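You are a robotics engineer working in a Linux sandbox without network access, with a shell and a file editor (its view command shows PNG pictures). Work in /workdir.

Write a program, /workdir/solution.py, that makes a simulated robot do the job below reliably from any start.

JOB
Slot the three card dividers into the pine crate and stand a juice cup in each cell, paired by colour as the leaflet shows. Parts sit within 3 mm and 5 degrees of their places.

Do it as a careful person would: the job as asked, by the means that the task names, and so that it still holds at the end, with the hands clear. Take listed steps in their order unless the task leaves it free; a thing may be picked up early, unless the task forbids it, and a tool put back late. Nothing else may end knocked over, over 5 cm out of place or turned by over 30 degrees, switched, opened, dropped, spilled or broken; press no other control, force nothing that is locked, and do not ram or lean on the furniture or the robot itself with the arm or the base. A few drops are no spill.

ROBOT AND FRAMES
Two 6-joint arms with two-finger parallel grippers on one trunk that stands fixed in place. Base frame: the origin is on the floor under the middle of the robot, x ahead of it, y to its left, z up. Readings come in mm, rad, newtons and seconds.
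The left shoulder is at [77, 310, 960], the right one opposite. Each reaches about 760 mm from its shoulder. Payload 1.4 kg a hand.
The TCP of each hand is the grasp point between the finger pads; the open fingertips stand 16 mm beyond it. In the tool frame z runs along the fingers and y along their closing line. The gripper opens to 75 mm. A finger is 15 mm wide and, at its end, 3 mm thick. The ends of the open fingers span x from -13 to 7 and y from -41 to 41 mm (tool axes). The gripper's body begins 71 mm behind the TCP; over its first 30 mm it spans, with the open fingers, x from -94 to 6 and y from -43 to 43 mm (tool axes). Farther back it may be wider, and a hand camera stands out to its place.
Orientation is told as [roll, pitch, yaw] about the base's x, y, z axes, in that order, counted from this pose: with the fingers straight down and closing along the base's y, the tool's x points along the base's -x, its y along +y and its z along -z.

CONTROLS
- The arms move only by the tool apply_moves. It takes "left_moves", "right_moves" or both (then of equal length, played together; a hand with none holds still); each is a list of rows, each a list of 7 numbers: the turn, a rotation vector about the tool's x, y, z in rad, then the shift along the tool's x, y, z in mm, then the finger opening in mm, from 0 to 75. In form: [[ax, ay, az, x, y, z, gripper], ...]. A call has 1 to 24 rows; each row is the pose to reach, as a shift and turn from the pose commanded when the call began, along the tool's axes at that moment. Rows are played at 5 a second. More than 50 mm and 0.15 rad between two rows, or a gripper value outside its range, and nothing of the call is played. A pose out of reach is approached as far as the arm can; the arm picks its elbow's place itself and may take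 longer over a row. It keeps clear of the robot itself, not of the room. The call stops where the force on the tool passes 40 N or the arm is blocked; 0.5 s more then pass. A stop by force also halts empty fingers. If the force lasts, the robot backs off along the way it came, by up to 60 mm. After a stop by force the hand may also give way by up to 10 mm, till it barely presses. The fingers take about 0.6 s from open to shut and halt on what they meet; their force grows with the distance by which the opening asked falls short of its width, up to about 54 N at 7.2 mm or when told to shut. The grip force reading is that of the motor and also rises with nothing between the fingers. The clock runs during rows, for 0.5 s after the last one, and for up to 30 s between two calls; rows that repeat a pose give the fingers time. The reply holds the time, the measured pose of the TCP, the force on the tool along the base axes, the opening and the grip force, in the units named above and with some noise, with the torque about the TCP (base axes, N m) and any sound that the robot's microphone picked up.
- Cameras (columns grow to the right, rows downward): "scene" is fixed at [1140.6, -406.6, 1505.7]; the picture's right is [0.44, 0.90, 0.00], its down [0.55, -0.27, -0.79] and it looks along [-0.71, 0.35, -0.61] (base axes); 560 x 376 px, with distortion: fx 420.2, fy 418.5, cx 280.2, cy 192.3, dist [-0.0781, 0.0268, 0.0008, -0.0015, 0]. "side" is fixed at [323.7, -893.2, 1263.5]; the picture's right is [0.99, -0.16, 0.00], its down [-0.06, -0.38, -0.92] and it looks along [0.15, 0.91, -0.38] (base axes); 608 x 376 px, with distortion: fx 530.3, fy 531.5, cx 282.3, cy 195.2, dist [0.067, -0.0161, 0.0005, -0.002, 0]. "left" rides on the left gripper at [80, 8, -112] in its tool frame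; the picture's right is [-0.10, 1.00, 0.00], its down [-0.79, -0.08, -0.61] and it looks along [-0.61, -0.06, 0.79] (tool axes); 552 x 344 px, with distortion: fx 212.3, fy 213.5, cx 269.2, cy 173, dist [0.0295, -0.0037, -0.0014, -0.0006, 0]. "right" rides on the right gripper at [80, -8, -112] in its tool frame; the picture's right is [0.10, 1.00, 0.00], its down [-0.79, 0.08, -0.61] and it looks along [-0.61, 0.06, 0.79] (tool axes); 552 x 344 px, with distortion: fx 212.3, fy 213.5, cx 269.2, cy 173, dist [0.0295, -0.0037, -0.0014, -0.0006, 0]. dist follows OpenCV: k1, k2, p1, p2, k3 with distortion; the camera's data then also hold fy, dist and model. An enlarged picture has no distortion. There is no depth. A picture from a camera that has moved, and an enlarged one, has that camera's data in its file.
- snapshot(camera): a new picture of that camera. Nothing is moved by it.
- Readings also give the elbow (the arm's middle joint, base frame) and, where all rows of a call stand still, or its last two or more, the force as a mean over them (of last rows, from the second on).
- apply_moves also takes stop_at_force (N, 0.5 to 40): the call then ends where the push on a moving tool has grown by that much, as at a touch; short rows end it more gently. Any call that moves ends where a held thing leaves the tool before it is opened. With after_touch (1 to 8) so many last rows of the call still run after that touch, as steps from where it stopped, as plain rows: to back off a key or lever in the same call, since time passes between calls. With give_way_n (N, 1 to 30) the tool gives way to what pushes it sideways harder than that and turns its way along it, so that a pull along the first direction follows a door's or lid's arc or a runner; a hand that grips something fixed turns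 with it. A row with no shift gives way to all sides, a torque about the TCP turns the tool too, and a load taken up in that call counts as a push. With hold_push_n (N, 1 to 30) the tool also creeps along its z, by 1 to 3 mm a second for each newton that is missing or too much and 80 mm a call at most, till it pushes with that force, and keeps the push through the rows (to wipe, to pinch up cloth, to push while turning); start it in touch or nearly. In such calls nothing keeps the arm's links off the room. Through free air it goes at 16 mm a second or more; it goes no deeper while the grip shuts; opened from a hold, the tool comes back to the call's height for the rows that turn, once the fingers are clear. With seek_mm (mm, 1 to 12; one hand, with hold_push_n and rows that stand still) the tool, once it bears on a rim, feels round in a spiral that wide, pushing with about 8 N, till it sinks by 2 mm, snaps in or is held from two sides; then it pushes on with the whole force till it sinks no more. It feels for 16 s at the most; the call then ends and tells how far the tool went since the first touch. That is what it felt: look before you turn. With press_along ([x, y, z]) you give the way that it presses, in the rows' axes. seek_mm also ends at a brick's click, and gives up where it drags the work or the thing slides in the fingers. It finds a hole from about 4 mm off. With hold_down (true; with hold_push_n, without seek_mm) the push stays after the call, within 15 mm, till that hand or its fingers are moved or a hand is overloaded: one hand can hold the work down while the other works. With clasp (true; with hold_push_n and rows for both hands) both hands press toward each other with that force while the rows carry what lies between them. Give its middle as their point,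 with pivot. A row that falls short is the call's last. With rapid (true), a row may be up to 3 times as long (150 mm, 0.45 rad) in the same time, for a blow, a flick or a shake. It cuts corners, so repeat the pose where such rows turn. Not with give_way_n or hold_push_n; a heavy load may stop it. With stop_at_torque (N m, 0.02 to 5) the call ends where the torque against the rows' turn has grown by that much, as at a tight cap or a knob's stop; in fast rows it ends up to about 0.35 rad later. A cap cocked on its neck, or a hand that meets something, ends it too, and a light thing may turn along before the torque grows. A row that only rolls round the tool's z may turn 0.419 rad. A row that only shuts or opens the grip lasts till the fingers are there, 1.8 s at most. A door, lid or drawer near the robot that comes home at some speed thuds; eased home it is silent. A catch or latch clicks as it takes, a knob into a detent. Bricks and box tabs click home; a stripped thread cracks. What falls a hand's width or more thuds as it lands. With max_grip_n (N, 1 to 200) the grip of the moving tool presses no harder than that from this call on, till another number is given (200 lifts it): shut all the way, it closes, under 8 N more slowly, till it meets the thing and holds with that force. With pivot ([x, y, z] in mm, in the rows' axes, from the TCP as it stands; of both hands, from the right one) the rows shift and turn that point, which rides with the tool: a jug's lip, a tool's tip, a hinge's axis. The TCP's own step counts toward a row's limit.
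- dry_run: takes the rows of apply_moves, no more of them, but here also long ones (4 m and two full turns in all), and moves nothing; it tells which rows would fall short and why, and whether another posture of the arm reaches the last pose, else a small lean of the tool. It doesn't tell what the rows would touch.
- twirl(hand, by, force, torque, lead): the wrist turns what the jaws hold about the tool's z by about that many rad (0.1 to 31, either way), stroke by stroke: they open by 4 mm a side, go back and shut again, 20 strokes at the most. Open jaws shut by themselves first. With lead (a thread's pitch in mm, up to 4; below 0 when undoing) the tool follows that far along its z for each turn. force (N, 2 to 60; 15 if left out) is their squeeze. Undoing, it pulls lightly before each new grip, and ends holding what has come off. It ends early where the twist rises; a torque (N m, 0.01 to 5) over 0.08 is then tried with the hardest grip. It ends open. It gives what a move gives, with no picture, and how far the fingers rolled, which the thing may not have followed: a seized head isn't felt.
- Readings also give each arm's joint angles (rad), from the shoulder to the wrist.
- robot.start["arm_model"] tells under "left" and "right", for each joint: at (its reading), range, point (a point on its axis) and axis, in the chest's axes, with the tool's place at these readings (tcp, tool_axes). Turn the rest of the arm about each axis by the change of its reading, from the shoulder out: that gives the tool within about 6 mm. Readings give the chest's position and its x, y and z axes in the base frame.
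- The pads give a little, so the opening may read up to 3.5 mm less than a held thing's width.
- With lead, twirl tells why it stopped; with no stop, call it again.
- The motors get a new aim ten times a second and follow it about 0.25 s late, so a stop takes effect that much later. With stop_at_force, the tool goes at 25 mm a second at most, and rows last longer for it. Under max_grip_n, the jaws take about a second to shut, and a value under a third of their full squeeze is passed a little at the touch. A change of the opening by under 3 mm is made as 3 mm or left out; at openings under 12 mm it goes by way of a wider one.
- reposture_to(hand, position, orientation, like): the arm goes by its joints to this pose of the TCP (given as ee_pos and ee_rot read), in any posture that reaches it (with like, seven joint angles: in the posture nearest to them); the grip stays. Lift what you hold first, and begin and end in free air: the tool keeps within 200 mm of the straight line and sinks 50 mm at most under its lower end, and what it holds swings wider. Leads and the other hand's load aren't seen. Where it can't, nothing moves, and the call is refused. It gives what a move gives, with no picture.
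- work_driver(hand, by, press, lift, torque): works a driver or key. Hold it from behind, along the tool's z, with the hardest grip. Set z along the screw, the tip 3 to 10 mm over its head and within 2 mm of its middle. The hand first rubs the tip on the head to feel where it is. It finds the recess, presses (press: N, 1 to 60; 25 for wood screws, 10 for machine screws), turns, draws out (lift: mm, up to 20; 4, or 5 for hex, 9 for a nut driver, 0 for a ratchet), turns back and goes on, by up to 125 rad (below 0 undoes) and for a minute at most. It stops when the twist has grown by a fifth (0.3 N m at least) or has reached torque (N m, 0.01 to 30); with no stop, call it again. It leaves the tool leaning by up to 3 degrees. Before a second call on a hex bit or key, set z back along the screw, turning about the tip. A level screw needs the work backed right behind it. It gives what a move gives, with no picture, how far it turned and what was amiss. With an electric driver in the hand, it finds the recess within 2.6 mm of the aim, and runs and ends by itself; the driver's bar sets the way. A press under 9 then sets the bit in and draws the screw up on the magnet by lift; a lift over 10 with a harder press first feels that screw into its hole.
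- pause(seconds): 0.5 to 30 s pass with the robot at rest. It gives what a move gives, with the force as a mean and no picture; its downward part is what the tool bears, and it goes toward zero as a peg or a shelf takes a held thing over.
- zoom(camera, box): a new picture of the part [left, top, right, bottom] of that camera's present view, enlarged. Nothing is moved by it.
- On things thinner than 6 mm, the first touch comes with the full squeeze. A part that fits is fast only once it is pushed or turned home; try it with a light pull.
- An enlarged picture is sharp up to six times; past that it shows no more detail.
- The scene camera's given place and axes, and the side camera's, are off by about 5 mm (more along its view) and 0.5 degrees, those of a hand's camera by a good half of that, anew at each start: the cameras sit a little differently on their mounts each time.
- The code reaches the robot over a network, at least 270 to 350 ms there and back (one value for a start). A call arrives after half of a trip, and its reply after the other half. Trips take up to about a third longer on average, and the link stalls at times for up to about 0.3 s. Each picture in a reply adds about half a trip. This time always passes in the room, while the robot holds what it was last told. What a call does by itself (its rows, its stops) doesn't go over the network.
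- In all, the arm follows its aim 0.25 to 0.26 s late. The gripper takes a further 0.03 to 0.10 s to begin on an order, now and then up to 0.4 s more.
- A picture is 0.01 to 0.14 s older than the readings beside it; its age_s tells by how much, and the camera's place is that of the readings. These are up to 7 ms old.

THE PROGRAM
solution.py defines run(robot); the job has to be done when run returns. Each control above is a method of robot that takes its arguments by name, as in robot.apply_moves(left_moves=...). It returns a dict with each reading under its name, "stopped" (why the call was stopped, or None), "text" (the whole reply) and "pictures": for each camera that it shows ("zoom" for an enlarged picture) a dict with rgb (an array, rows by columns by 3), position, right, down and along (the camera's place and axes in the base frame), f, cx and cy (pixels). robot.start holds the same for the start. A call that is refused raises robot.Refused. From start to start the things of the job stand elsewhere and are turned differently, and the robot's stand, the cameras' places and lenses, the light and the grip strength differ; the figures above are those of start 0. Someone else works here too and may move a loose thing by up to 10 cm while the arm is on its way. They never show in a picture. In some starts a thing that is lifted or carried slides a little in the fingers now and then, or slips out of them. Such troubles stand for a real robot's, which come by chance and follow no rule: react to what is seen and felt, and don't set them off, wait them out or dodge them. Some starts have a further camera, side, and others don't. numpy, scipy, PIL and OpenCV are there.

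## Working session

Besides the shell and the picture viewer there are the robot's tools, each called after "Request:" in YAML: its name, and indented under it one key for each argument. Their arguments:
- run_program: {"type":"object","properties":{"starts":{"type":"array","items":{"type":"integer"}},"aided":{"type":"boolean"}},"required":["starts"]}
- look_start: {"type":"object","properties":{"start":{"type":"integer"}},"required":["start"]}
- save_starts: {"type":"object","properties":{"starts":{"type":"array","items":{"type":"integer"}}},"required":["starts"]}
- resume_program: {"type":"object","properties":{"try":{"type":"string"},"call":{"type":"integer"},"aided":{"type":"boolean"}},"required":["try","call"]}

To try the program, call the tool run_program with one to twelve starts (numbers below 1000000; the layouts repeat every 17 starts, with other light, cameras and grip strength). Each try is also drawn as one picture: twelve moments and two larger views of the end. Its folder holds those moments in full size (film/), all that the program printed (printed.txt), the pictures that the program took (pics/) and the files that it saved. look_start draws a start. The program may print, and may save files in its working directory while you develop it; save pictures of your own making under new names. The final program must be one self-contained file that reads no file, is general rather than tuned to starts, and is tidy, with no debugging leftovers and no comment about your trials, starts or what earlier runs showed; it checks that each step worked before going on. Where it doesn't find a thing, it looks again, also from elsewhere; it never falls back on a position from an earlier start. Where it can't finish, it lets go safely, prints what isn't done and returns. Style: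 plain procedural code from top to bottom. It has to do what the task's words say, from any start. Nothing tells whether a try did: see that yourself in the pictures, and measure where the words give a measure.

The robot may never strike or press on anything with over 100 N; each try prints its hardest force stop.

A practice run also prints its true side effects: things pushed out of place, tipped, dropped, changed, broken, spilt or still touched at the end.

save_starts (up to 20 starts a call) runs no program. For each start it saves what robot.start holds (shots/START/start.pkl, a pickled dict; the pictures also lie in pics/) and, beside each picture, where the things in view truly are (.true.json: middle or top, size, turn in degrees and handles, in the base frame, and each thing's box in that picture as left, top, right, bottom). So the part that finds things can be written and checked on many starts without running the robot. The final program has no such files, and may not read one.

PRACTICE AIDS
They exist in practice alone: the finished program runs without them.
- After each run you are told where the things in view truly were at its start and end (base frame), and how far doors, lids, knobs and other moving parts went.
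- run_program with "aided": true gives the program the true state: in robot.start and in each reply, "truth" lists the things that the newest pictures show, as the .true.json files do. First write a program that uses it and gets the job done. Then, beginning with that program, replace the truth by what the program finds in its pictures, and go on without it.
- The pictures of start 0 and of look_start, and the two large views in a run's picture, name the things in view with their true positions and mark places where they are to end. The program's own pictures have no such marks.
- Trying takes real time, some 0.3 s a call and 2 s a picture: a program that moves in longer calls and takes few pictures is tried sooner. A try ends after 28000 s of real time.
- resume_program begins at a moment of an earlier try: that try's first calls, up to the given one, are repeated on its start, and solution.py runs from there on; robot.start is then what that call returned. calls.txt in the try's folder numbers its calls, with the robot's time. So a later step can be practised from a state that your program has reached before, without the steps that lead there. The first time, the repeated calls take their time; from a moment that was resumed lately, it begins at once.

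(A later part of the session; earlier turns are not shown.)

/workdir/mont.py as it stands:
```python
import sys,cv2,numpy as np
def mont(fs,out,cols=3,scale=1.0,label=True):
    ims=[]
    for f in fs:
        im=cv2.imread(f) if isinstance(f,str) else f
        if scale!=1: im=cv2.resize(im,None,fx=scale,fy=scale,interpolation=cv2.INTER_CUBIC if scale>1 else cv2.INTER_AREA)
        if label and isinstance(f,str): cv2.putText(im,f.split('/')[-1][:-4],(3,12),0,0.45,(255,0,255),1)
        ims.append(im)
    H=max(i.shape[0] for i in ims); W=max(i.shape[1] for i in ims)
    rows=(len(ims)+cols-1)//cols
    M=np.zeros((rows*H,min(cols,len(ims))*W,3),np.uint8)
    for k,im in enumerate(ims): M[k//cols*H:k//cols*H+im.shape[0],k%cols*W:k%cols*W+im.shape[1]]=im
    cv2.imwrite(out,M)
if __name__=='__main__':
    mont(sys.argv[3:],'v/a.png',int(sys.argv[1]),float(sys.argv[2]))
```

```bash
cd /workdir; cat dev/p8_lost.py dev/p9_run.py dev/dbg.py dev/tools.py dev/t_drop.py; cat sumlog.py
```

```text
# ---------------------------------------------------------------- a divider that has slipped out

def blanked(view, things):
    """The view without the edges of these known things."""
    known = np.zeros(view["free"].shape, np.uint8)
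    for body, frame in things:
        for spot in np.rint(pixels_of(view, carry(frame, outline(view, body, frame, (), 3.0)[0]))).astype(int):
            cv2.circle(known, tuple(map(int, spot)), 2, 1, -1)
    return {key: view[key] for key in view if key != "edges"} | dict(free=view["free"] & (known == 0))


def resting_poses(body, guesses):
    """Rotations and middles of a card, for rows of x, y, height of its lowest corner, yaw, slope and lean."""
    turns = Rotation.from_euler("ZYX", guesses[:, 3:], degrees=True).as_matrix()
    below = np.abs(turns[:, 2]) @ (body["half"], 1.5, CARD_HEIGHT / 2)
    return turns, guesses[:, :3] + UP * below[:, None]


def outline_merit(views, body, guesses, blur):
    """How well the card's four sides lie on edges of the pictures."""
    turns, middles = resting_poses(body, guesses)
    ends = np.array([(1, 0, 1), (-1, 0, 1), (-1, 0, -1), (1, 0, -1)]) * (body["half"], 0, CARD_HEIGHT / 2)
    ends = ends @ turns.transpose(0, 2, 1) + middles[:, None]
    side = np.repeat(np.arange(4), (10, 5, 10, 5))
    share = np.concatenate([(np.arange(n) + 0.5) / n for n in (10, 5, 10, 5)]).astype(np.float32)
    merit = 0
    for view in views:
        spots = pixels_of(view, ends).astype(np.float32)
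        along = np.roll(spots, -1, axis=1) - spots
        layer = np.rint(np.arctan2(-along[..., 0], along[..., 1]) / np.pi * DIRECTIONS).astype(int) % DIRECTIONS
        merit += look_up(edge_maps(view, blur), spots[:, side] + along[:, side] * share[:, None], layer[:, side]).mean(1)
    return merit / len(views)


def spot_card(views, body, near, reach, things):
    """The best fit of a card that fell from this pose, among things that are known."""
    views, count = [blanked(view, things) for view in views], 40000
    pool = np.zeros((0, 7))
    for _ in range(15):
        guesses = np.c_[RANDOM.normal(near[:2, 3], reach, (count, 2)),
                        TABLE_Z + RANDOM.choice([0, BOARD_TOP, BOARD_TOP, 22], count),
                        RANDOM.normal(yaw_of(near), reach / 4, count),
                        RANDOM.uniform(-28, 28, count) * (RANDOM.random(count) < 0.5),
                        RANDOM.uniform(-90, 90, count)]
        pool = np.r_[pool, np.c_[guesses, outline_merit(views, body, guesses, 3.0)]]
        pool = pool[np.argsort(-pool[:, 6])[:1500]]
    for keep, step, blur in ((1500, 1.0, 3.0), (700, 0.7, 3.0), (400, 0.5, 1.6), (250, 0.35, 1.6), (150, 0.2, 1.6)):
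        guesses = pool[np.argsort(-pool[:, 6])[:keep], :6]
        for _ in range(2):
            brood = guesses[:, None] + RANDOM.normal(0, step * np.array([3, 3, 3, 2, 2, 5]), (keep, 20, 6))
            brood[:, 0] = guesses
            merit = outline_merit(views, body, brood.reshape(-1, 6), blur).reshape(keep, 20)
            guesses = brood[np.arange(keep), merit.argmax(1)]
        pool = np.c_[guesses, merit.max(1)]
    frames = []
    for rotation, middle in zip(*resting_poses(body, pool[np.argsort(-pool[:, 6]), :6])):
        frame = pose(middle, rotation)
        if len(frames) < 4 and all(max(miss_of(body, frame, other)) > 8 for other in frames):
            frames.append(frame)
    fits = [locate(views, body, frame @ pose(rotation=turn((flip, 0, 0))) @ shift(z=-CARD_HEIGHT / 2),
                   doubt(1.5, 2, shift(z=CARD_HEIGHT / 2)), things) for frame in frames for flip in (0, np.pi)]
    return max(fits, key=lambda fit: fit["match"]), fits, pool[:, 6].max()


# ---------------------------------------------------------------- the job

def do_job(job):
    left, right = job["left"], job["right"]
    look_out(left)
    look_out(right)
    find(job["crate"], (left, right))
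    find(job["rack"], (left,))
    find_cups(job)
    bring_crate(job, (left, right))
    look_out(right)
    if left["name"] not in job["crate"]["seen"]:
        find(job["crate"], (left,))
    fit_cards(job)
    look_out(left)
    find_cups(job)
    stand_cups(job)


def run(robot):
    job = make_job(robot)
    try:
        do_job(job)
    except RuntimeError as trouble:
        print("Not done:", trouble)


# ======== development only
import pickle, time, os, traceback
np.set_printoptions(suppress=True, precision=1, linewidth=200)
_LOG = open('log.txt', 'w'); _N = [0]; _TRUTH = {}; _T0 = time.time(); _JOB = [None]; _CALL = [0]
def log(*a): print(*a, file=_LOG, flush=True)
def _p(T): return f"({T[0,3]:.1f},{T[1,3]:.1f},{T[2,3]:.1f} r{np.degrees(turn_of(T))})"
def _w(T): return f"({T[0,3]:.0f},{T[1,3]:.0f},{T[2,3]:.0f} y{yaw_of(T):.1f})"
def _t(T): return f"({T[0,3]:.0f},{T[1,3]:.0f},{T[2,3]:.0f} h{heading_of(T):.0f} t{180-lean_of(T):.0f})"
class _Spy:
    def __init__(s, r): s._r = r; s.start = r.start; s.Refused = r.Refused
    def __getattr__(s, n):
        f = getattr(s._r, n)
        def g(**k):
            r = f(**k); _CALL[0] += 1
            if r.get('truth'): _TRUTH['now'] = r['truth']
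            if r.get('stopped'): log('   !! STOP', _CALL[0], r['stopped'], r['text'][:400].replace('\n', ' | '))
            for l in r['text'].split('\n'):
                if 'sound' in l.lower() or 'hear' in l.lower(): log('   !! ', _CALL[0], l[:200])
            if n == 'apply_moves': _TRUTH['last'] = r
            return r
        return g
_best_fit = best_fit
def best_fit(views, body, expected, spreads, others=(), patches=()):
    fit = _best_fit(views, body, expected, spreads, others, patches); _N[0] += 1
    ims = []
    for v in views:
        im = v['rgb'][:, :, ::-1].copy()
        for u in pixels_of(v, carry(fit['pose'], outline(v, body, fit['pose'], others, 7)[0])):
            cv2.circle(im, (int(round(u[0])), int(round(u[1]))), 0, (255, 255, 0), -1)
        ims.append(im)
    cv2.imwrite(f'f{_N[0]:03d}.jpg', np.hstack(ims), [1, 93])
    d = twist_between(expected, fit['pose'])
    log(f"      f{_N[0]} c{_CALL[0]} m{fit['match']:.2f} col{fit['colour']:.2f} n{fit['count']} d{np.degrees(d[:3])}{d[3:]}")
    if _KEEP or fit['match'] < 0.47: pickle.dump(dict(views=[{k: x for k, x in v.items() if k not in ('log', 'edges', 'colours')} for v in views], body=body, expected=expected, spreads=spreads, others=others, fit=fit), open(f'f{_N[0]:03d}.pkl', 'wb'))
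    return fit
_KEEP = False
def _wrap(name, after=None, before=None):
    f = globals()[name]
    def g(*a, **k):
        if before: log(before(*a, **k))
        r = f(*a, **k)
        if after: log(after(r, *a, **k))
        return r
    globals()[name] = g
_wrap('sight', lambda r, arm, th, *a, **k: f"    sight {arm['name']} {th['name']} {'OK' if r else 'FAILED'} {_w(th['pose'])} tool{_t(tool_of(arm))} slant{np.degrees(turn_of(arm['slant']))} lift{arm['lift']:.1f}")
_wrap('gauge', lambda r, job, arm: f"  gauge {_p(r) if r is not None else None} grip{_p(arm['load']['grip']@spin(0))} F{np.array(_TRUTH['last'][arm['name']+'_wrist_force'])} op{arm['opening']:.1f}")
_wrap('standing_place', lambda r, *a, **k: f"  inspect {_p(r) if r is not None else None}")
_wrap('set_jaws', lambda r, arm, o, **k: f"  jaws {arm['name']} {o} -> {arm['opening']:.1f} c{_CALL[0]} grip {_TRUTH['last'][arm['name']+'_grip_force']} F{np.array(_TRUTH['last'][arm['name']+'_wrist_force'])}")
_wrap('home_in', lambda r, arm, goal, *a: f"    home c{_CALL[0]} {r} miss{twist_between(tool_of(arm), goal) * (57.3,57.3,57.3,1,1,1)} reach{reach_left(arm, goal):.0f}")
_wrap('sink', lambda r, arm, goal, *a: f"    sink c{_CALL[0]} {r} miss{(tool_of(arm)[:3,3]-goal[:3,3])} F{np.array(_TRUTH['last'][arm['name']+'_wrist_force'])}")
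_wrap('plan_cup_grip', lambda r, job, cup, cell: f"  plan {cell} {_w(cup['pose'])} {np.array(r)}")
_wrap('note_cups', lambda r, job, found: '  cups ' + ' '.join(f"{c['colour'][0]}({c['pose'][0,3]:.0f},{c['pose'][1,3]:.0f}){c['merit']:.2f}" for c in job['cups']) + f' of {len(found)}')
_wrap('slide', lambda r, arm, th, grip, route: f"slide done {r}", lambda arm, th, grip, route: f"slide c{_CALL[0]} {arm['name']} {th['name']} grip{_t(grip)} " + ' '.join(_w(s) for s in route))
_wrap('find', None, lambda th, arms: f"find c{_CALL[0]} {th['name']}")
for _n in _STEPS if '_STEPS' in globals() else ('take_card', 'insert_card', 'take_cup', 'stand_cup', 'lower_card', 'adjust_cup', 'check_cups', 'take_again', 'regain_crate', 'withdraw'):
    if _n in globals(): _wrap(_n, None, lambda job, *a, _n=_n: f"{_n} c{_CALL[0]} {[x for x in a if isinstance(x, (int, tuple, str))]} t={time.time()-_T0:.0f}")
_run = run
def run(robot):
    try: _run(_Spy(robot))
    except Exception: log(traceback.format_exc()); raise
    log(f'end t={time.time()-_T0:.0f} calls {_CALL[0]} fits {_N[0]}')
import sys,json,pickle,glob,time,os
sys.path.insert(0,'/workdir')
from mont import mont
def load_parts(g,*names):
    for n in names: exec(compile(open(f'/workdir/dev/{n}.py').read(),n,'exec'),g)
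load_parts(globals(),*[os.path.basename(f)[:-3] for f in sorted(glob.glob('/workdir/dev/p[1-9]_*.py'))])
np.set_printoptions(suppress=True,precision=2,linewidth=200)
def loadpic(f):
    p=json.load(open(f[:-4]+'.json')); p['rgb']=cv2.imread(f)[:,:,::-1].copy(); return p
def draw(view,items,im=None,sc=1,col=(255,255,0),spacing=4):
    if im is None: im=cv2.resize(view['rgb'][:,:,::-1].copy(),None,fx=sc,fy=sc,interpolation=cv2.INTER_CUBIC)
    for k,(b,T) in enumerate(items):
        P,_=outline(view,b,T,items[:k]+items[k+1:],spacing)
        for u in (pixels_of(view,carry(T,P))+.5)*sc-.5:
            cv2.circle(im,(int(round(u[0])),int(round(u[1]))),0,col,-1)
    return im
def ray_to(view,u,T,axis,val):
    c=inverse(T)@view['pose']; d=c[:3,:3]@np.r_[(np.array(u)-view['centre'])/view['focal'],1]
    return c[:3,3]+d*(val-c[axis,3])/d[axis]

def relog(v):
    v=dict(v); v.pop('edges',None); v.pop('colours',None); v['log']=cv2.GaussianBlur(np.log(v['rgb'].astype(np.float32)+20),(0,0),0.7); return v
from tools import *
fs=sorted(glob.glob('/workdir/runs/013_*/drop*.pkl'),key=lambda s:(int(s.split('start')[1].split('/')[0]),s))
ims=[]
for f in fs:
    d=pickle.load(open(f,'rb')); tag=f.split('start')[1].replace('/drop','.')[:-4]
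    if len(sys.argv)>1 and tag not in sys.argv[1:] and d['kind'] not in sys.argv[1:]: continue
    ts=[t for t in d['truth'] if 'divider' in t['name'] and 'board' not in t['name']]
    t=min(ts,key=lambda t:np.hypot(t['centre'][0]-d['at'][0,3],t['centre'][1]-d['at'][1,3])+(0 if (t['size'][0]>150)==(d['k']==0) else 999)+(50 if t['tilt']==0 and t['centre'][2]==777 else 0))
    name='pine cup crate' if d['kind']=='crate' else 'divider board'
    tt=[x for x in d['truth'] if x['name']==name]
    body,A=(CRATE,d['crate']) if d['kind']=='crate' else (rack_shape(d['k']+1),d['rack'])
    A0=on_table(tt[0]['centre'][0],tt[0]['centre'][1],tt[0]['yaw']) if tt else A
    views=[];ms=[]
    for v in d['views']:
        v=relog(v); piv=pose(carry(inverse(A),v['pose'][:3,3]-(0,0,100)))
        fit=best_fit([v],body,A,[(doubt(3,7,piv)+doubt((.1,.1,3),(6,6,.1)))*s for s in (1,2.5)],(),(crate_patches if d['kind']=='crate' else rack_patches)(v))
        ms.append(round(fit['match'],2))
        if fit['match']>0.45 and fit['count']>60: v['pose']=A0@inverse(fit['pose'])@v['pose']; views.append(v)
    if not views: print(tag,'no views',ms); continue
    t0=time.time()
    card=CARDS[d['k']]
    fit,fits,m=spot_card(views,card,A0@inverse(A)@d['at'],35,[(body,A0)])
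    c=carry(fit['pose'],(0,0,31))
    print(tag,d['kind'],ms,'err',(c-t['centre']).round(1),'lean %.0f/%d'%(lean_of(fit['pose']),t['tilt']),'merit %.2f'%m,'match',np.array([x['match'] for x in fits]),fit['count'],'%.0fs'%(time.time()-t0),flush=True)
    im=draw(views[0],[(card,fit['pose'])],col=(255,0,0),spacing=2); cv2.putText(im,tag,(5,25),0,0.9,(255,0,255),2); ims.append(im)
mont(ims,'/workdir/v/a.png',4,0.8)
import sys,glob,re
for d in sorted(glob.glob(f'runs/{sys.argv[1]}_*'),key=lambda s:int(s.split('start')[1])):
    L=open(d+'/log.txt').read().split('\n'); ms=[float(m) for l in L for m in re.findall(r' m(0\.\d+)',l)]
    print(d[5:],L[-2][:60],f'min m {min(ms):.2f}, <.47: {sum(m<.47 for m in ms)}, gauges {sum("gauge" in l for l in L)}')
    for i,l in enumerate(L):
        big=False
        m=re.search(r'f\d+ c.*d\[(.*)\]\[(.*)\]',l)
        if m:
            t=[float(x) for x in m.group(2).split()]; r=[float(x) for x in m.group(1).split()]
            big=max(map(abs,t))>19 or max(map(abs,r))>6.5 or float(re.search(r' m(0\.\d+)',l).group(1))<.43
        if big: print('   ',l.strip()[:90],'|',L[i+1].strip()[:45])
        elif re.search(r'FAILED|!!|done False|None|Trace|Error|sink c\d+ False|adjust|regain|withdraw|take_again|home c\d+ False',l) or (l.startswith('find') and i>8): print('   ',l.strip()[:int(sys.argv[2]) if len(sys.argv)>2 else 150])
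```

```bash
cd /workdir; ls shots; ls shots/0 shots/0/pics; cat shots/0/pics/*scene.true.json | head -80; ls runs | sed 's/_start.*//' | uniq -c
```

```text
0
1
10
11
12
13
14
15
16
2
3
4
5
6
7
8
9
shots/0:
pics
start.pkl

shots/0/pics:
000_left.json
000_left.png
000_left.true.json
000_right.json
000_right.png
000_right.true.json
000_scene.json
000_scene.png
000_scene.true.json
000_side.json
000_side.png
000_side.true.json
{"time_s": 0.0, "things": [{"name": "pine cup crate", "centre": [556.0, 158.0, 766.0], "size": [218.0, 149.0, 52.0], "yaw": -100.0, "tilt": 0, "foot_top_z": [740.0, 792.0], "box": [327, 202, 433, 271]}, {"name": "long divider", "centre": [521.0, 455.0, 777.0], "size": [202.0, 3.0, 62.0], "yaw": -70.0, "tilt": 0, "foot_top_z": [746.0, 808.0], "box": [435, 169, 473, 217]}, {"name": "short divider", "centre": [408.0, 414.0, 777.0], "size": [133.0, 3.0, 62.0], "yaw": -70.0, "tilt": 0, "foot_top_z": [746.0, 808.0], "box": [404, 158, 431, 193]}, {"name": "short divider", "centre": [464.0, 435.0, 777.0], "size": [133.0, 3.0, 62.0], "yaw": -70.0, "tilt": 0, "foot_top_z": [746.0, 808.0], "box": [423, 167, 449, 202]}, {"name": "juice cup", "centre": [543.0, -272.0, 790.0], "size": [52.0, 52.0, 88.0], "yaw": -90.0, "tilt": 0, "foot_top_z": [746.0, 834.0], "box": [202, 258, 229, 301]}, {"name": "juice cup", "centre": [458.0, -184.0, 790.0], "size": [52.0, 52.0, 88.0], "yaw": -90.0, "tilt": 0, "foot_top_z": [746.0, 834.0], "box": [227, 223, 250, 263]}, {"name": "juice cup", "centre": [629.0, -272.0, 790.0], "size": [52.0, 52.0, 88.0], "yaw": -90.0, "tilt": 0, "foot_top_z": [746.0, 834.0], "box": [216, 286, 242, 331]}, {"name": "juice cup", "centre": [544.0, -184.0, 790.0], "size": [52.0, 52.0, 88.0], "yaw": -90.0, "tilt": 0, "foot_top_z": [746.0, 834.0], "box": [241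, 246, 265, 287]}, {"name": "juice cup", "centre": [457.0, -272.0, 790.0], "size": [52.0, 52.0, 88.0], "yaw": -90.0, "tilt": 0, "foot_top_z": [746.0, 834.0], "box": [191, 234, 216, 274]}, {"name": "juice cup", "centre": [630.0, -184.0, 790.0], "size": [52.0, 52.0, 88.0], "yaw": -90.0, "tilt": 0, "foot_top_z": [746.0, 834.0], "box": [256, 273, 282, 316]}, {"name": "divider board", "centre": [464.0, 435.0, 751.0], "size": [210.0, 170.0, 22.0], "yaw": -70.0, "tilt": 0, "foot_top_z": [740.0, 762.0], "box": [391, 168, 474, 223]}]}      1 002
      1 003
      1 004
      1 005
      8 006
      2 007
      1 008
      4 009
     12 010
      1 011
      1 012
     12 013
      1 014
```

View /workdir/start0/pics/000_scene.png

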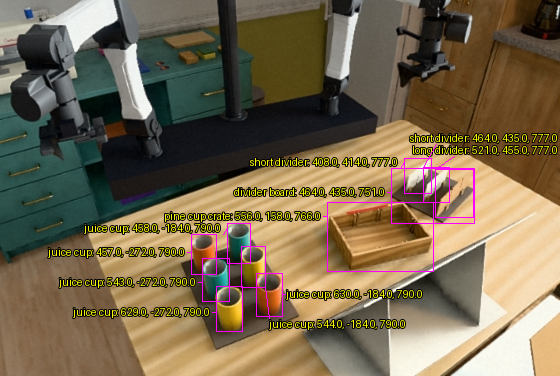

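```bash
cd /workdir; ls runs/010_start5/pics | head -20; python3 mont.py 4 0.9 $(for s in 2 3 5 6 7 8 9 11 12 13 14 15; do ls runs/010_start$s/pics/*_left.png | sed -n 2p; done)
```

```text
000_left.json
000_left.png
000_right.json
000_right.png
000_scene.json
000_scene.png
000_side.json
000_side.png
006_left.json
006_left.png
007_zoom.json
007_zoom.png
008_left.json
008_left.png
010_zoom.json
010_zoom.png
011_right.json
011_right.png
012_zoom.json
012_zoom.png
```

View /workdir/v/a.png

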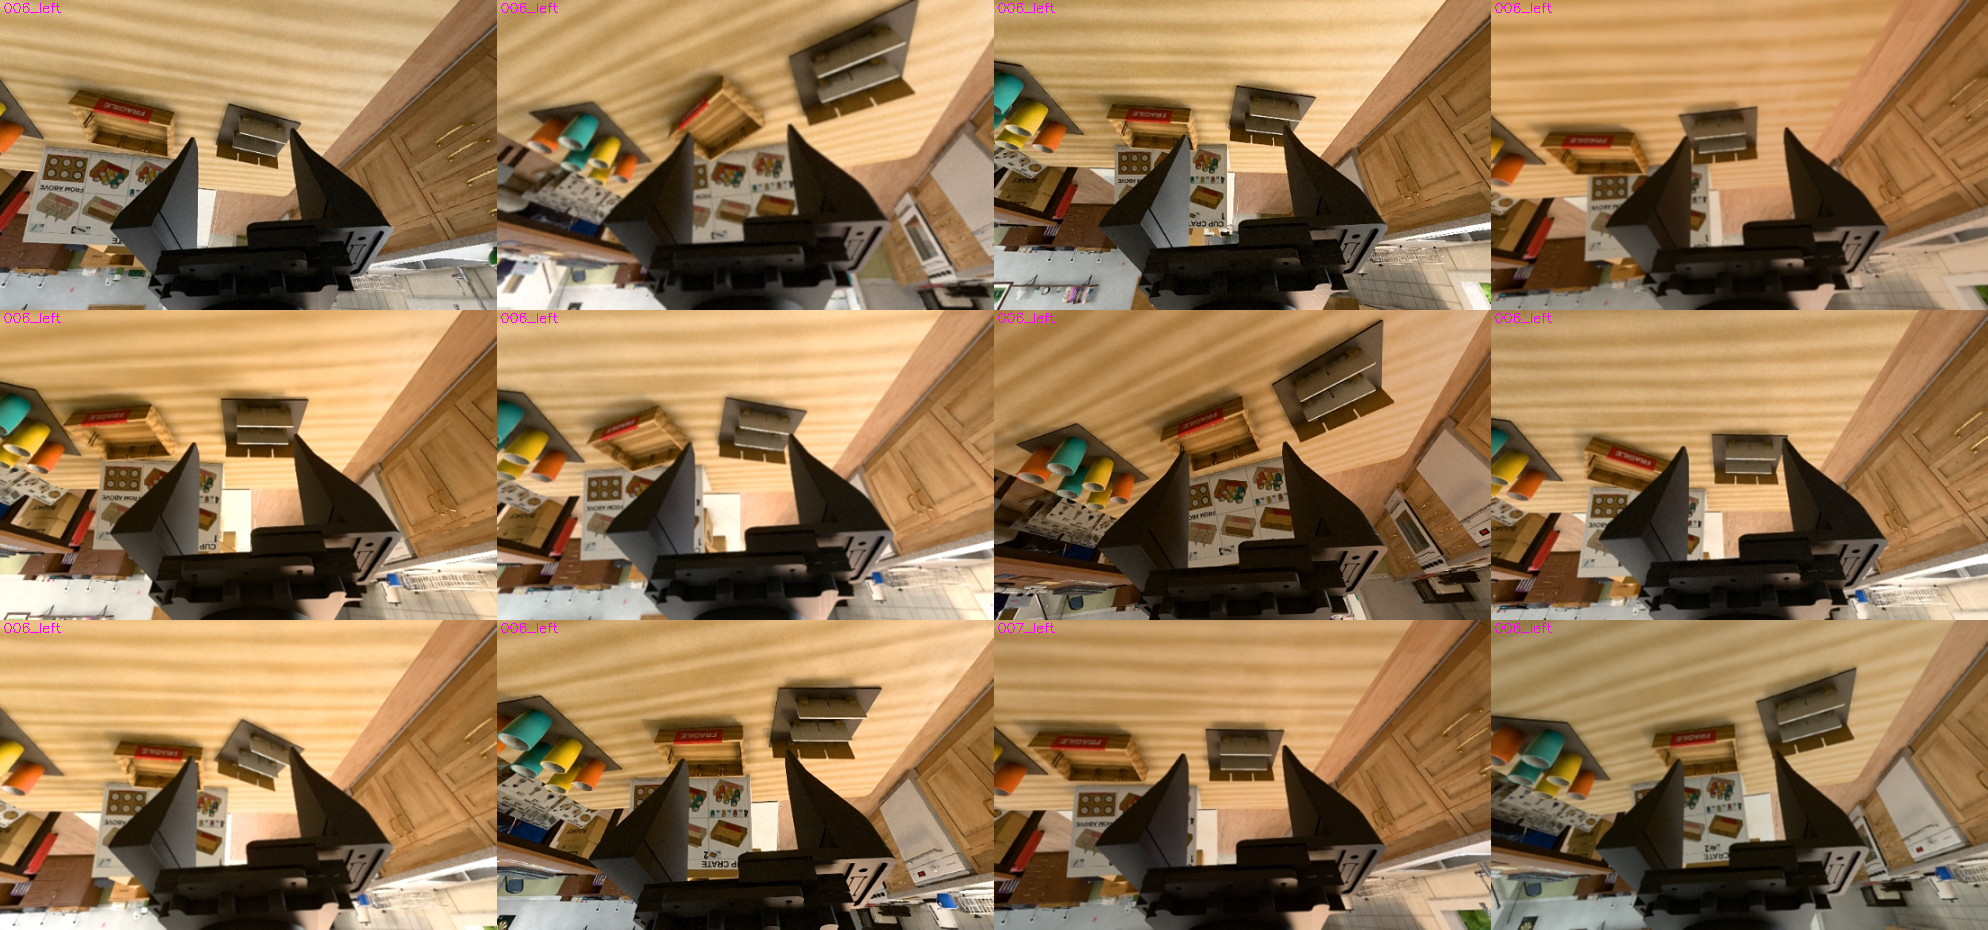

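```bash
cd /workdir; cat > /tmp/lf.py <<'E'
import cv2,glob,numpy as np,sys
sys.path.insert(0,'/workdir')
from mont import mont
ims=[]
c={2:(110,210),3:(260,210),5:(170,200),6:(140,220),7:(150,210),8:(150,210),9:(260,200),11:(140,230),12:(150,240),13:(210,215),14:(130,230),15:(190,220)}
for s,(x,y) in c.items():
    f=sorted(glob.glob(f'runs/010_start{s}/pics/*_left.png'))[1]
    im=cv2.imread(f)[y-60:y+60,x-80:x+80][::-1,::-1]
    ims.append(cv2.resize(im,None,fx=3,fy=3,interpolation=cv2.INTER_CUBIC))
mont(ims,'/workdir/v/a.png',4,1)
E
python3 /tmp/lf.py
```

```text
(no output)
```

View /workdir/v/a.png

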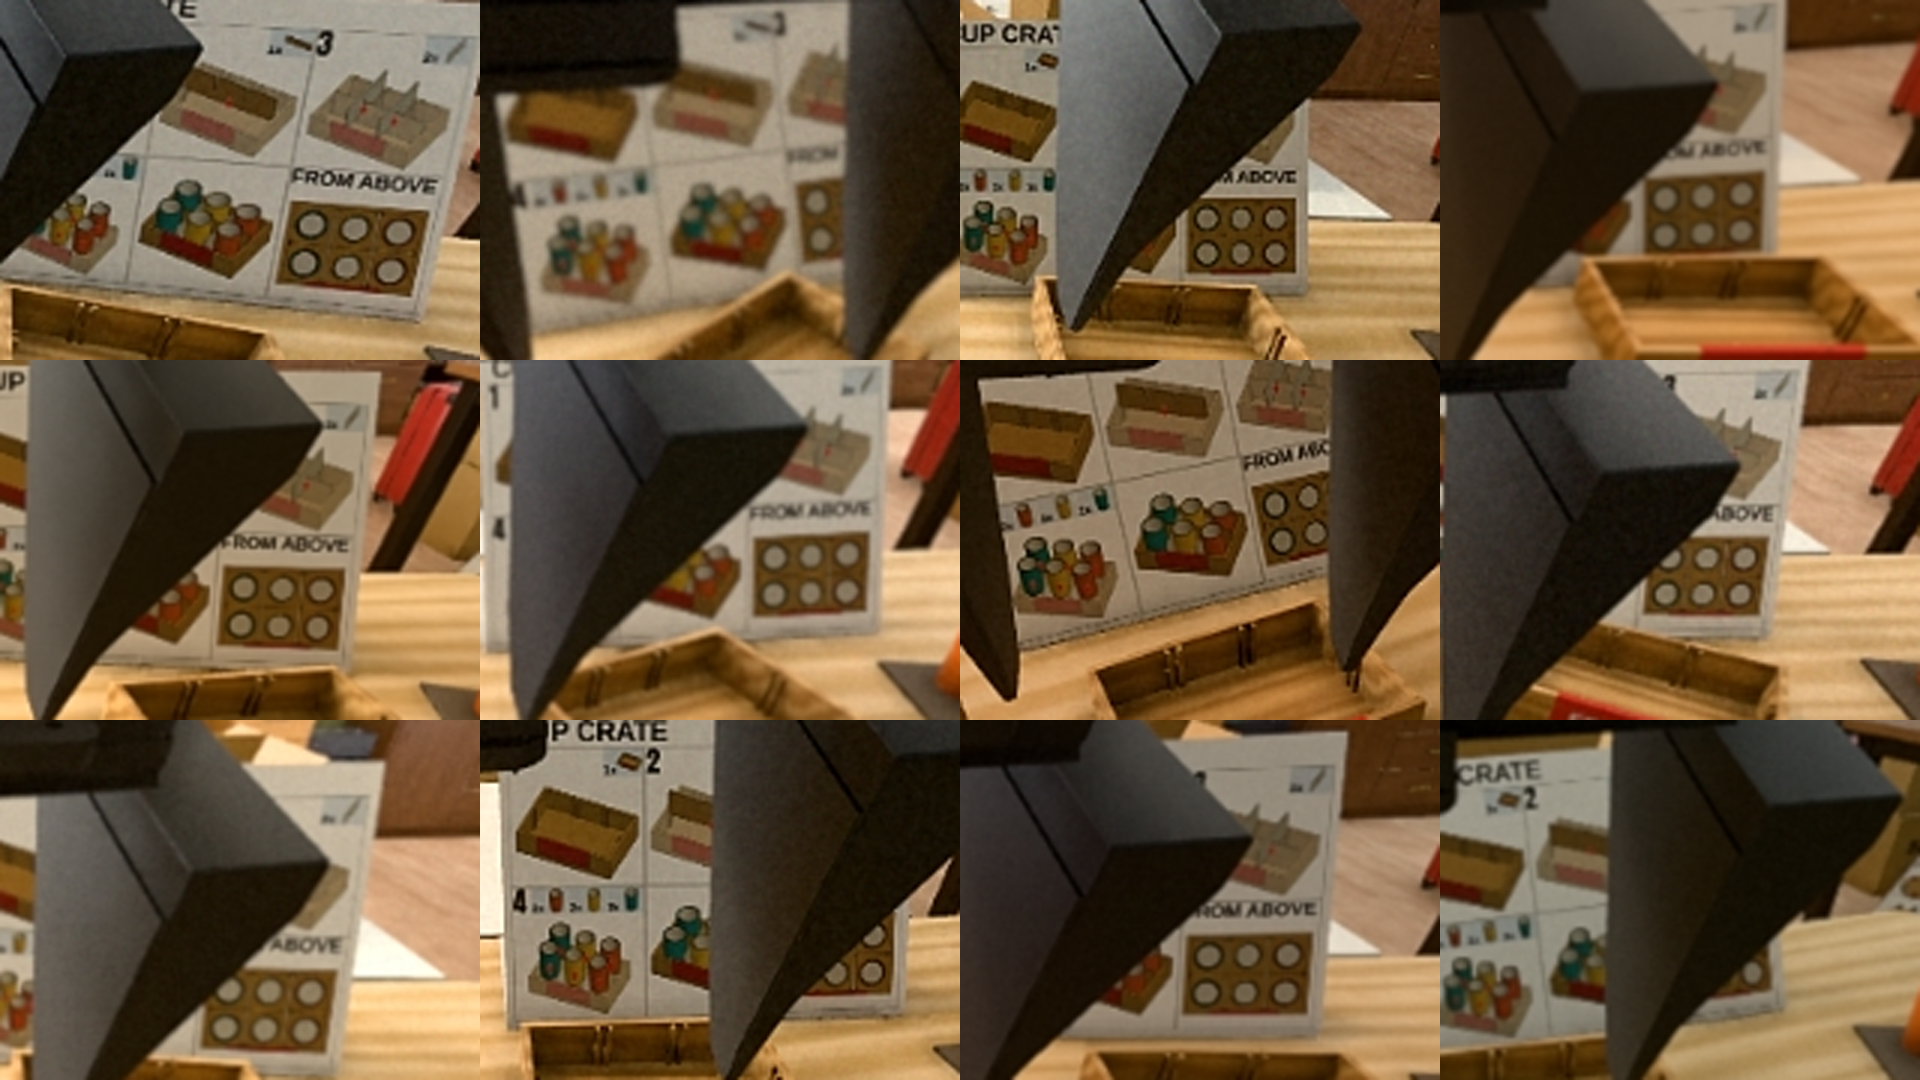

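```bash
cd /workdir; grep -n "insert_card" runs/010_start5/log.txt; sed -n '/^insert_card c.*\[0\]/,/^take_card/p' runs/010_start5/log.txt | cut -c1-190 | head -90
```

```text
52:insert_card c72 [0] t=252
172:insert_card c191 [1] t=720
251:insert_card c281 [2] t=1001
insert_card c72 [0] t=252
      f14 c78 m0.67 col0.20 n325 d[-1.4 -0.4 -1.1][  2.8 -10.6  -2.7]
    sight left crate OK (352,-1,740 y-91.2) tool(357,3,877 h-90 t14) slant[-2.8 -5.5 -0. ] lift4.1
      f15 c79 m0.66 col0.23 n217 d[-1.5  0.2 -0.8][15.8 -9.3 -4.8]
    sight right crate OK (349,-18,740 y-92.0) tool(261,-212,983 h65 t28) slant[-0.9 -1.2 -0. ] lift3.5
      f16 c79 m0.72 col0.00 n151 d[-2.9  0.8 -0.3][-3.2 -0.3 -6.7]
  gauge (-8.1,6.1,74.6 r[-1.9  1.5  0.9]) grip(19.0,0.2,59.3 r[  -0.4 -164.3   -4.1]) F[-0.5  0.   1.3] op2.3
lower_card c79 [0] t=309
    home c88 True miss[ 0.1 -0.1 -0.1  0.2  0.1 -0.6] reach83
      f17 c89 m0.61 col0.20 n379 d[ 0.4 -0.2  0.5][-0.8  1.2 -1.2]
    sight left crate OK (353,0,740 y-90.7) tool(349,-3,859 h-91 t16) slant[-2.9 -5.1  0. ] lift5.2
      f18 c90 m0.63 col0.23 n291 d[0. 0. 0.][-0.   0.1 -0.1]
    sight right crate OK (349,-18,740 y-92.0) tool(261,-212,983 h65 t27) slant[-0.9 -1.2 -0. ] lift3.8
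      f19 c90 m0.58 col0.00 n168 d[0.  0.2 0. ][-0.3  0.2 -0.2]
  gauge (0.8,0.0,56.3 r[-0.2  0.5 -0.4]) grip(19.3,0.4,59.5 r[  -0.4 -164.1   -4. ]) F[1.1 0.3 0.8] op2.3
    home c96 True miss[ 0.1  0.   0.  -0.3  0.3  0.5] reach86
      f20 c97 m0.62 col0.20 n398 d[ 0.1 -0.2  0.2][0.2 0.7 0.5]
    sight left crate OK (353,1,740 y-90.5) tool(349,-2,858 h-90 t16) slant[-2.9 -4.9 -0. ] lift4.8
      f21 c98 m0.64 col0.23 n293 d[ 0.  0. -0.][-0.2 -0.  -0. ]
    sight right crate OK (349,-18,740 y-92.0) tool(261,-212,984 h65 t27) slant[-0.9 -1.1  0. ] lift4.0
      f22 c98 m0.59 col0.00 n171 d[-0.  0.  0.][-0.1 -0.  -0.1]
  gauge (-0.4,-0.4,55.7 r[ 0.   0.1 -0. ]) grip(19.5,0.4,59.5 r[  -0.4 -164.1   -4. ]) F[ 1.1 -0.2 -2. ] op2.3
    sink c103 True miss[-0.6  2.1  3.1] F[-1.3  3.8  4.1]
      f23 c104 m0.63 col0.20 n379 d[-0.3  0.  -0.3][ 1.6 -1.7 -1.1]
    sight left crate OK (352,-1,740 y-90.8) tool(350,0,844 h-90 t16) slant[-2.7 -5.1  0. ] lift5.8
      f24 c105 m0.61 col0.22 n314 d[ 0.  0. -0.][ 0.2  0.1 -0.1]
    sight right crate OK (349,-18,740 y-92.0) tool(261,-212,984 h65 t27) slant[-0.9 -1.1 -0. ] lift4.2
      f25 c105 m0.52 col0.00 n163 d[ 0.2 -0.2 -0.3][-0.  -0.1  0.2]
  gauge (-4.0,1.0,42.1 r[0.3 0.2 0.1]) grip(19.4,0.4,59.3 r[   0.1 -164.3   -3.9]) F[-1.3  3.8  4.1] op2.3
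withdraw c105 [] t=404
      f26 c109 m0.64 col0.20 n378 d[-0.1  0.1 -0.1][-1.2  0.3  1.3]
    sight left crate OK (353,-0,740 y-90.9) tool(347,-1,882 h-91 t15) slant[-2.7 -5.2 -0. ] lift4.5
      f27 c110 m0.63 col0.22 n271 d[-0.  0.  0.][-0.  -0.1  0. ]
    sight right crate OK (349,-18,740 y-92.0) tool(261,-212,984 h65 t27) slant[-0.9 -1.1  0. ] lift4.3
      f28 c110 m0.53 col0.00 n176 d[ 0.  -0.2  0.1][0.3 0.1 0.1]
  gauge (-1.9,-3.1,79.5 r[-0.4  0.3  0.1]) grip(19.1,0.5,59.4 r[  -0.  -164.5   -3.8]) F[-1.   0.9  0.9] op2.3
lower_card c110 [0] t=428
    home c112 True miss[-0.1  0.2  0.2  0.2  0.1  0.5] reach83
      f29 c113 m0.65 col0.20 n390 d[ 0.1 -0.   0.3][-0.4  0.7 -0.9]
    sight left crate OK (353,0,740 y-90.6) tool(350,-3,859 h-90 t16) slant[-2.8 -5.1  0. ] lift5.4
      f30 c114 m0.63 col0.22 n288 d[ 0. -0.  0.][ 0.   0.1 -0. ]
    sight right crate OK (349,-18,740 y-92.0) tool(261,-212,984 h65 t27) slant[-0.9 -1.1  0. ] lift4.3
      f31 c114 m0.53 col0.00 n168 d[ 0.   0.1 -0. ][-0.2 -0.   0.1]
  gauge (0.8,-0.2,57.3 r[-0.1 -0.1 -0.1]) grip(19.3,0.5,59.2 r[   0.  -164.4   -3.8]) F[ 0.2 -0.5  1.2] op2.3
    sink c119 True miss[-1.1  0.7  0.5] F[-0.2  2.4  4.3]
      f32 c120 m0.61 col0.20 n391 d[ 0.   0.  -0.1][ 0.9 -0.5 -0.4]
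    sight left crate OK (352,-0,740 y-90.7) tool(349,-2,841 h-90 t16) slant[-2.8 -5.1  0. ] lift5.8
      f33 c121 m0.60 col0.22 n314 d[0. 0. 0.][-0.   0.1 -0.1]
    sight right crate OK (349,-18,740 y-92.0) tool(261,-212,984 h65 t27) slant[-0.9 -1.  -0. ] lift4.5
      f34 c121 m0.53 col0.00 n160 d[ 0.1 -0.5 -0.2][ 0.5 -0.1  0.3]
  gauge (-0.8,-0.3,39.1 r[-0.  -0.5 -0.1]) grip(18.7,0.4,59.0 r[   0.2 -164.9   -3.8]) F[-0.2  2.4  4.3] op2.3
    sink c126 False miss[-0.5  1.7 27.3] F[-2.1  5.3 14.3]
      f35 c127 m0.60 col0.20 n388 d[-0.1 -0.  -0.1][ 0.8 -1.  -0.5]
    sight left crate OK (352,-1,740 y-90.8) tool(349,-1,836 h-90 t15) slant[-2.7 -5.1 -0. ] lift6.3
      f36 c128 m0.60 col0.22 n316 d[0. 0. 0.][ 0.2  0.3 -0.1]
    sight right crate OK (349,-18,740 y-92.0) tool(261,-212,984 h65 t27) slant[-0.9 -1.   0. ] lift4.7
      f37 c128 m0.54 col0.00 n166 d[-0.   1.2 -0.4][-0.9 -0.9  7.9]
  gauge (-4.1,-0.2,42.4 r[ 0.2  1.7 -0. ]) grip(17.5,-0.2,51.2 r[   0.9 -163.7   -3.9]) F[-2.1  5.3 14.3] op2.3
withdraw c128 [] t=499
      f38 c132 m0.65 col0.20 n385 d[-0.1  0.   0.2][-2.3  1.8  1.1]
    sight left crate OK (354,1,740 y-90.6) tool(347,-1,875 h-90 t16) slant[-2.7 -5.2  0. ] lift5.2
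      f39 c133 m0.61 col0.22 n272 d[-0.  0. -0.][-0.1 -0.2  0.1]
    sight right crate OK (349,-18,740 y-92.0) tool(261,-212,984 h65 t27) slant[-0.9 -1.   0. ] lift4.6
      f40 c133 m0.76 col0.00 n163 d[  2.5 -15.9   0.7][ 18.7   1.3 -11.1]
  gauge (18.3,-2.9,69.4 r[  2.6 -15.7   0.4]) grip(2.6,0.2,67.1 r[  -0.1 -179.6   -0.2]) F[0.2 0.8 1.3] op2.3
    home c135 True miss[-0.2  0.3 -0.1  1.  -0.1 -0.3] reach25
      f41 c136 m0.66 col0.20 n302 d[ 0.7  0.7 -1. ][-1.   2.5  7.7]
    sight left crate OK (355,0,740 y-91.6) tool(354,-2,877 h-91 t2) slant[-3.6 -5.2  0. ] lift-2.5
      f42 c137 m0.64 col0.22 n275 d[-0. -0.  0.][-0.   0.   0.1]
    sight right crate OK (349,-18,740 y-92.0) tool(261,-212,984 h65 t27) slant[-0.9 -1.1  0. ] lift4.5
      f43 c137 m0.77 col0.00 n159 d[0.  0.2 0. ][0.6 0.1 0.4]
  gauge (1.8,-1.5,70.4 r[-0.8 -0.8  1. ]) grip(2.1,0.3,66.7 r[  -0.2 -179.4   -0.1]) F[-3.   4.3 -0.3] op2.3
lower_card c137 [0] t=542
    home c146 True miss[-0.2 -0.1 -0.1 -0.5  0.2 -1. ] reach30
      f44 c147 m0.65 col0.20 n307 d[ 0.3 -0.1 -0. ][0.8 0.8 1. ]
    sight left crate OK (355,-0,740 y-91.7) tool(354,-0,861 h-92 t0) slant[-3.8 -4.9  0. ] lift-3.5
      f45 c148 m0.64 col0.22 n291 d[0. 0. 0.][ 0. -0.  0.]
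    sight right crate OK (349,-18,740 y-92.0) tool(261,-212,984 h65 t27) slant[-0.9 -1.   0. ] lift4.5
      f46 c148 m0.77 col0.00 n153 d[ 0.  -0.  -0.1][-0.2 -0.  -0.2]
  gauge (-1.6,-0.4,53.8 r[-0.3  0.3 -0.1]) grip(2.2,0.3,66.9 r[  -0.1 -179.4   -0.1]) F[ 0.2 -0.4 -0.7] op2.3
    home c153 True miss[-0.1  0.1 -0.1 -0.4 -0.1 -0.1] reach30
      f47 c154 m0.66 col0.20 n304 d[-0.  -0.   0.1][-0.2 -0.1 -0.5]
    sight left crate OK (354,0,740 y-91.6) tool(354,-1,863 h-92 t1) slant[-3.8 -4.9  0. ] lift-3.0
      f48 c155 m0.64 col0.22 n289 d[-0.  0.  0.][ 0. -0. -0.]
    sight right crate OK (349,-18,740 y-92.0) tool(261,-212,984 h65 t27) slant[-0.9 -1.   0. ] lift4.6
      f49 c155 m0.78 col0.00 n151 d[ 0. -0. -0.][0. 0. 0.]
  gauge (-0.4,0.4,56.5 r[ 0.  -0.1 -0.1]) grip(2.2,0.3,66.9 r[  -0.1 -179.5   -0. ]) F[-2.7  2.1 -0.9] op2.3
    sink c160 True miss[ 0.4 -0.   1.4] F[-0.2  0.4  1. ]
      f50 c161 m0.65 col0.20 n310 d[0.3 0.  0.1][-0.4  0.9 -0.8]
    sight left crate OK (355,0,740 y-91.5) tool(355,-2,847 h-92 t1) slant[-4.  -4.7 -0. ] lift-2.2
```

```bash
cd /workdir; python3 mont.py 2 1.7 runs/010_start5/pics/122_zoom.png runs/010_start5/pics/123_zoom.png runs/010_start5/pics/136_zoom.png runs/010_start5/pics/137_zoom.png
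```

```text
(no output)
```

View /workdir/v/a.png

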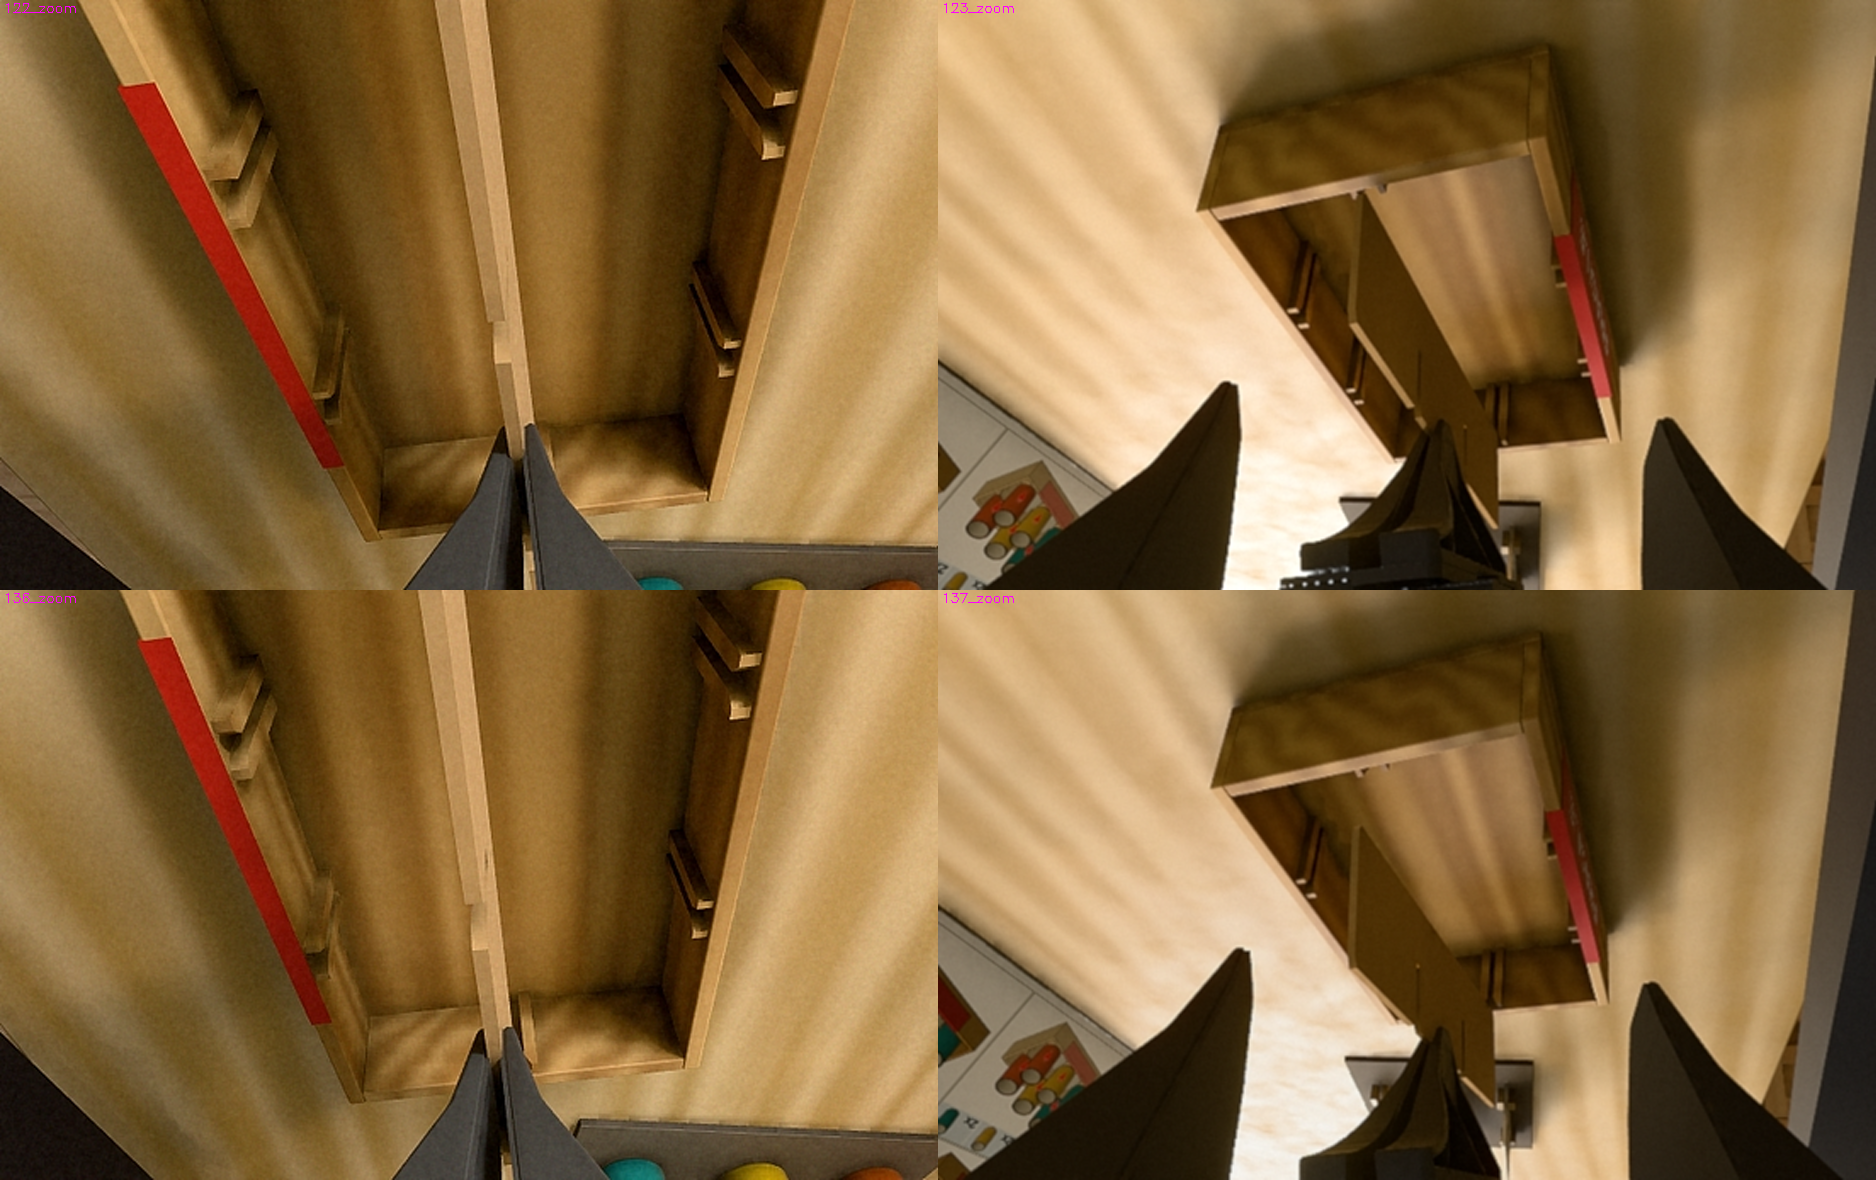

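```bash
cd /workdir; cat runs/010_start5/calls.txt | sed -n 76,82p | cut -c1-150; ls runs/010_start5/pics | grep png | sed -n 15,50p | tr '\n' ' '; cat runs/010_start5/pics/136_zoom.json; cat runs/010_start5/pics/000_left.json; cat runs/010_start5/printed.txt | head -30
```

```text
76 151.5 s apply_moves
77 153.2 s apply_moves
78 153.6 s zoom
79 154.7 s zoom
80 157.4 s apply_moves
81 158.8 s apply_moves
82 160.0 s apply_moves
047_zoom.png 049_zoom.png 057_zoom.png 068_zoom.png 072_zoom.png 076_zoom.png 086_zoom.png 101_zoom.png 102_zoom.png 113_zoom.png 114_zoom.png 122_zoom.png 123_zoom.png 130_zoom.png 131_zoom.png 136_zoom.png 137_zoom.png 140_zoom.png 141_zoom.png 148_zoom.png 149_zoom.png 156_zoom.png 157_zoom.png 162_zoom.png 163_zoom.png 166_zoom.png 167_zoom.png 178_zoom.png 179_zoom.png 186_zoom.png 187_zoom.png 193_zoom.png 195_zoom.png 204_zoom.png 205_zoom.png 209_zoom.png {"position": [356.3, 96.3, 973.6], "right": [0.9937, -0.1087, 0.0236], "down": [-0.0912, -0.6732, 0.7338], "along": [-0.0639, -0.7314, -0.679], "f": 384.8, "cx": 295.9, "cy": 308.8, "age_s": 0.032}{"position": [216.3, 411.6, 1083.0], "right": [0.0866, 0.9963, 0.0057], "down": [0.7896, -0.0722, 0.6094], "along": [0.6075, -0.0483, -0.7929], "f": 212.3, "cx": 269.2, "cy": 173.0, "fy": 213.5, "dist": [0.0295, -0.0037, -0.0014, -0.0006, 0], "model": "radial", "age_s": 0.047}
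```

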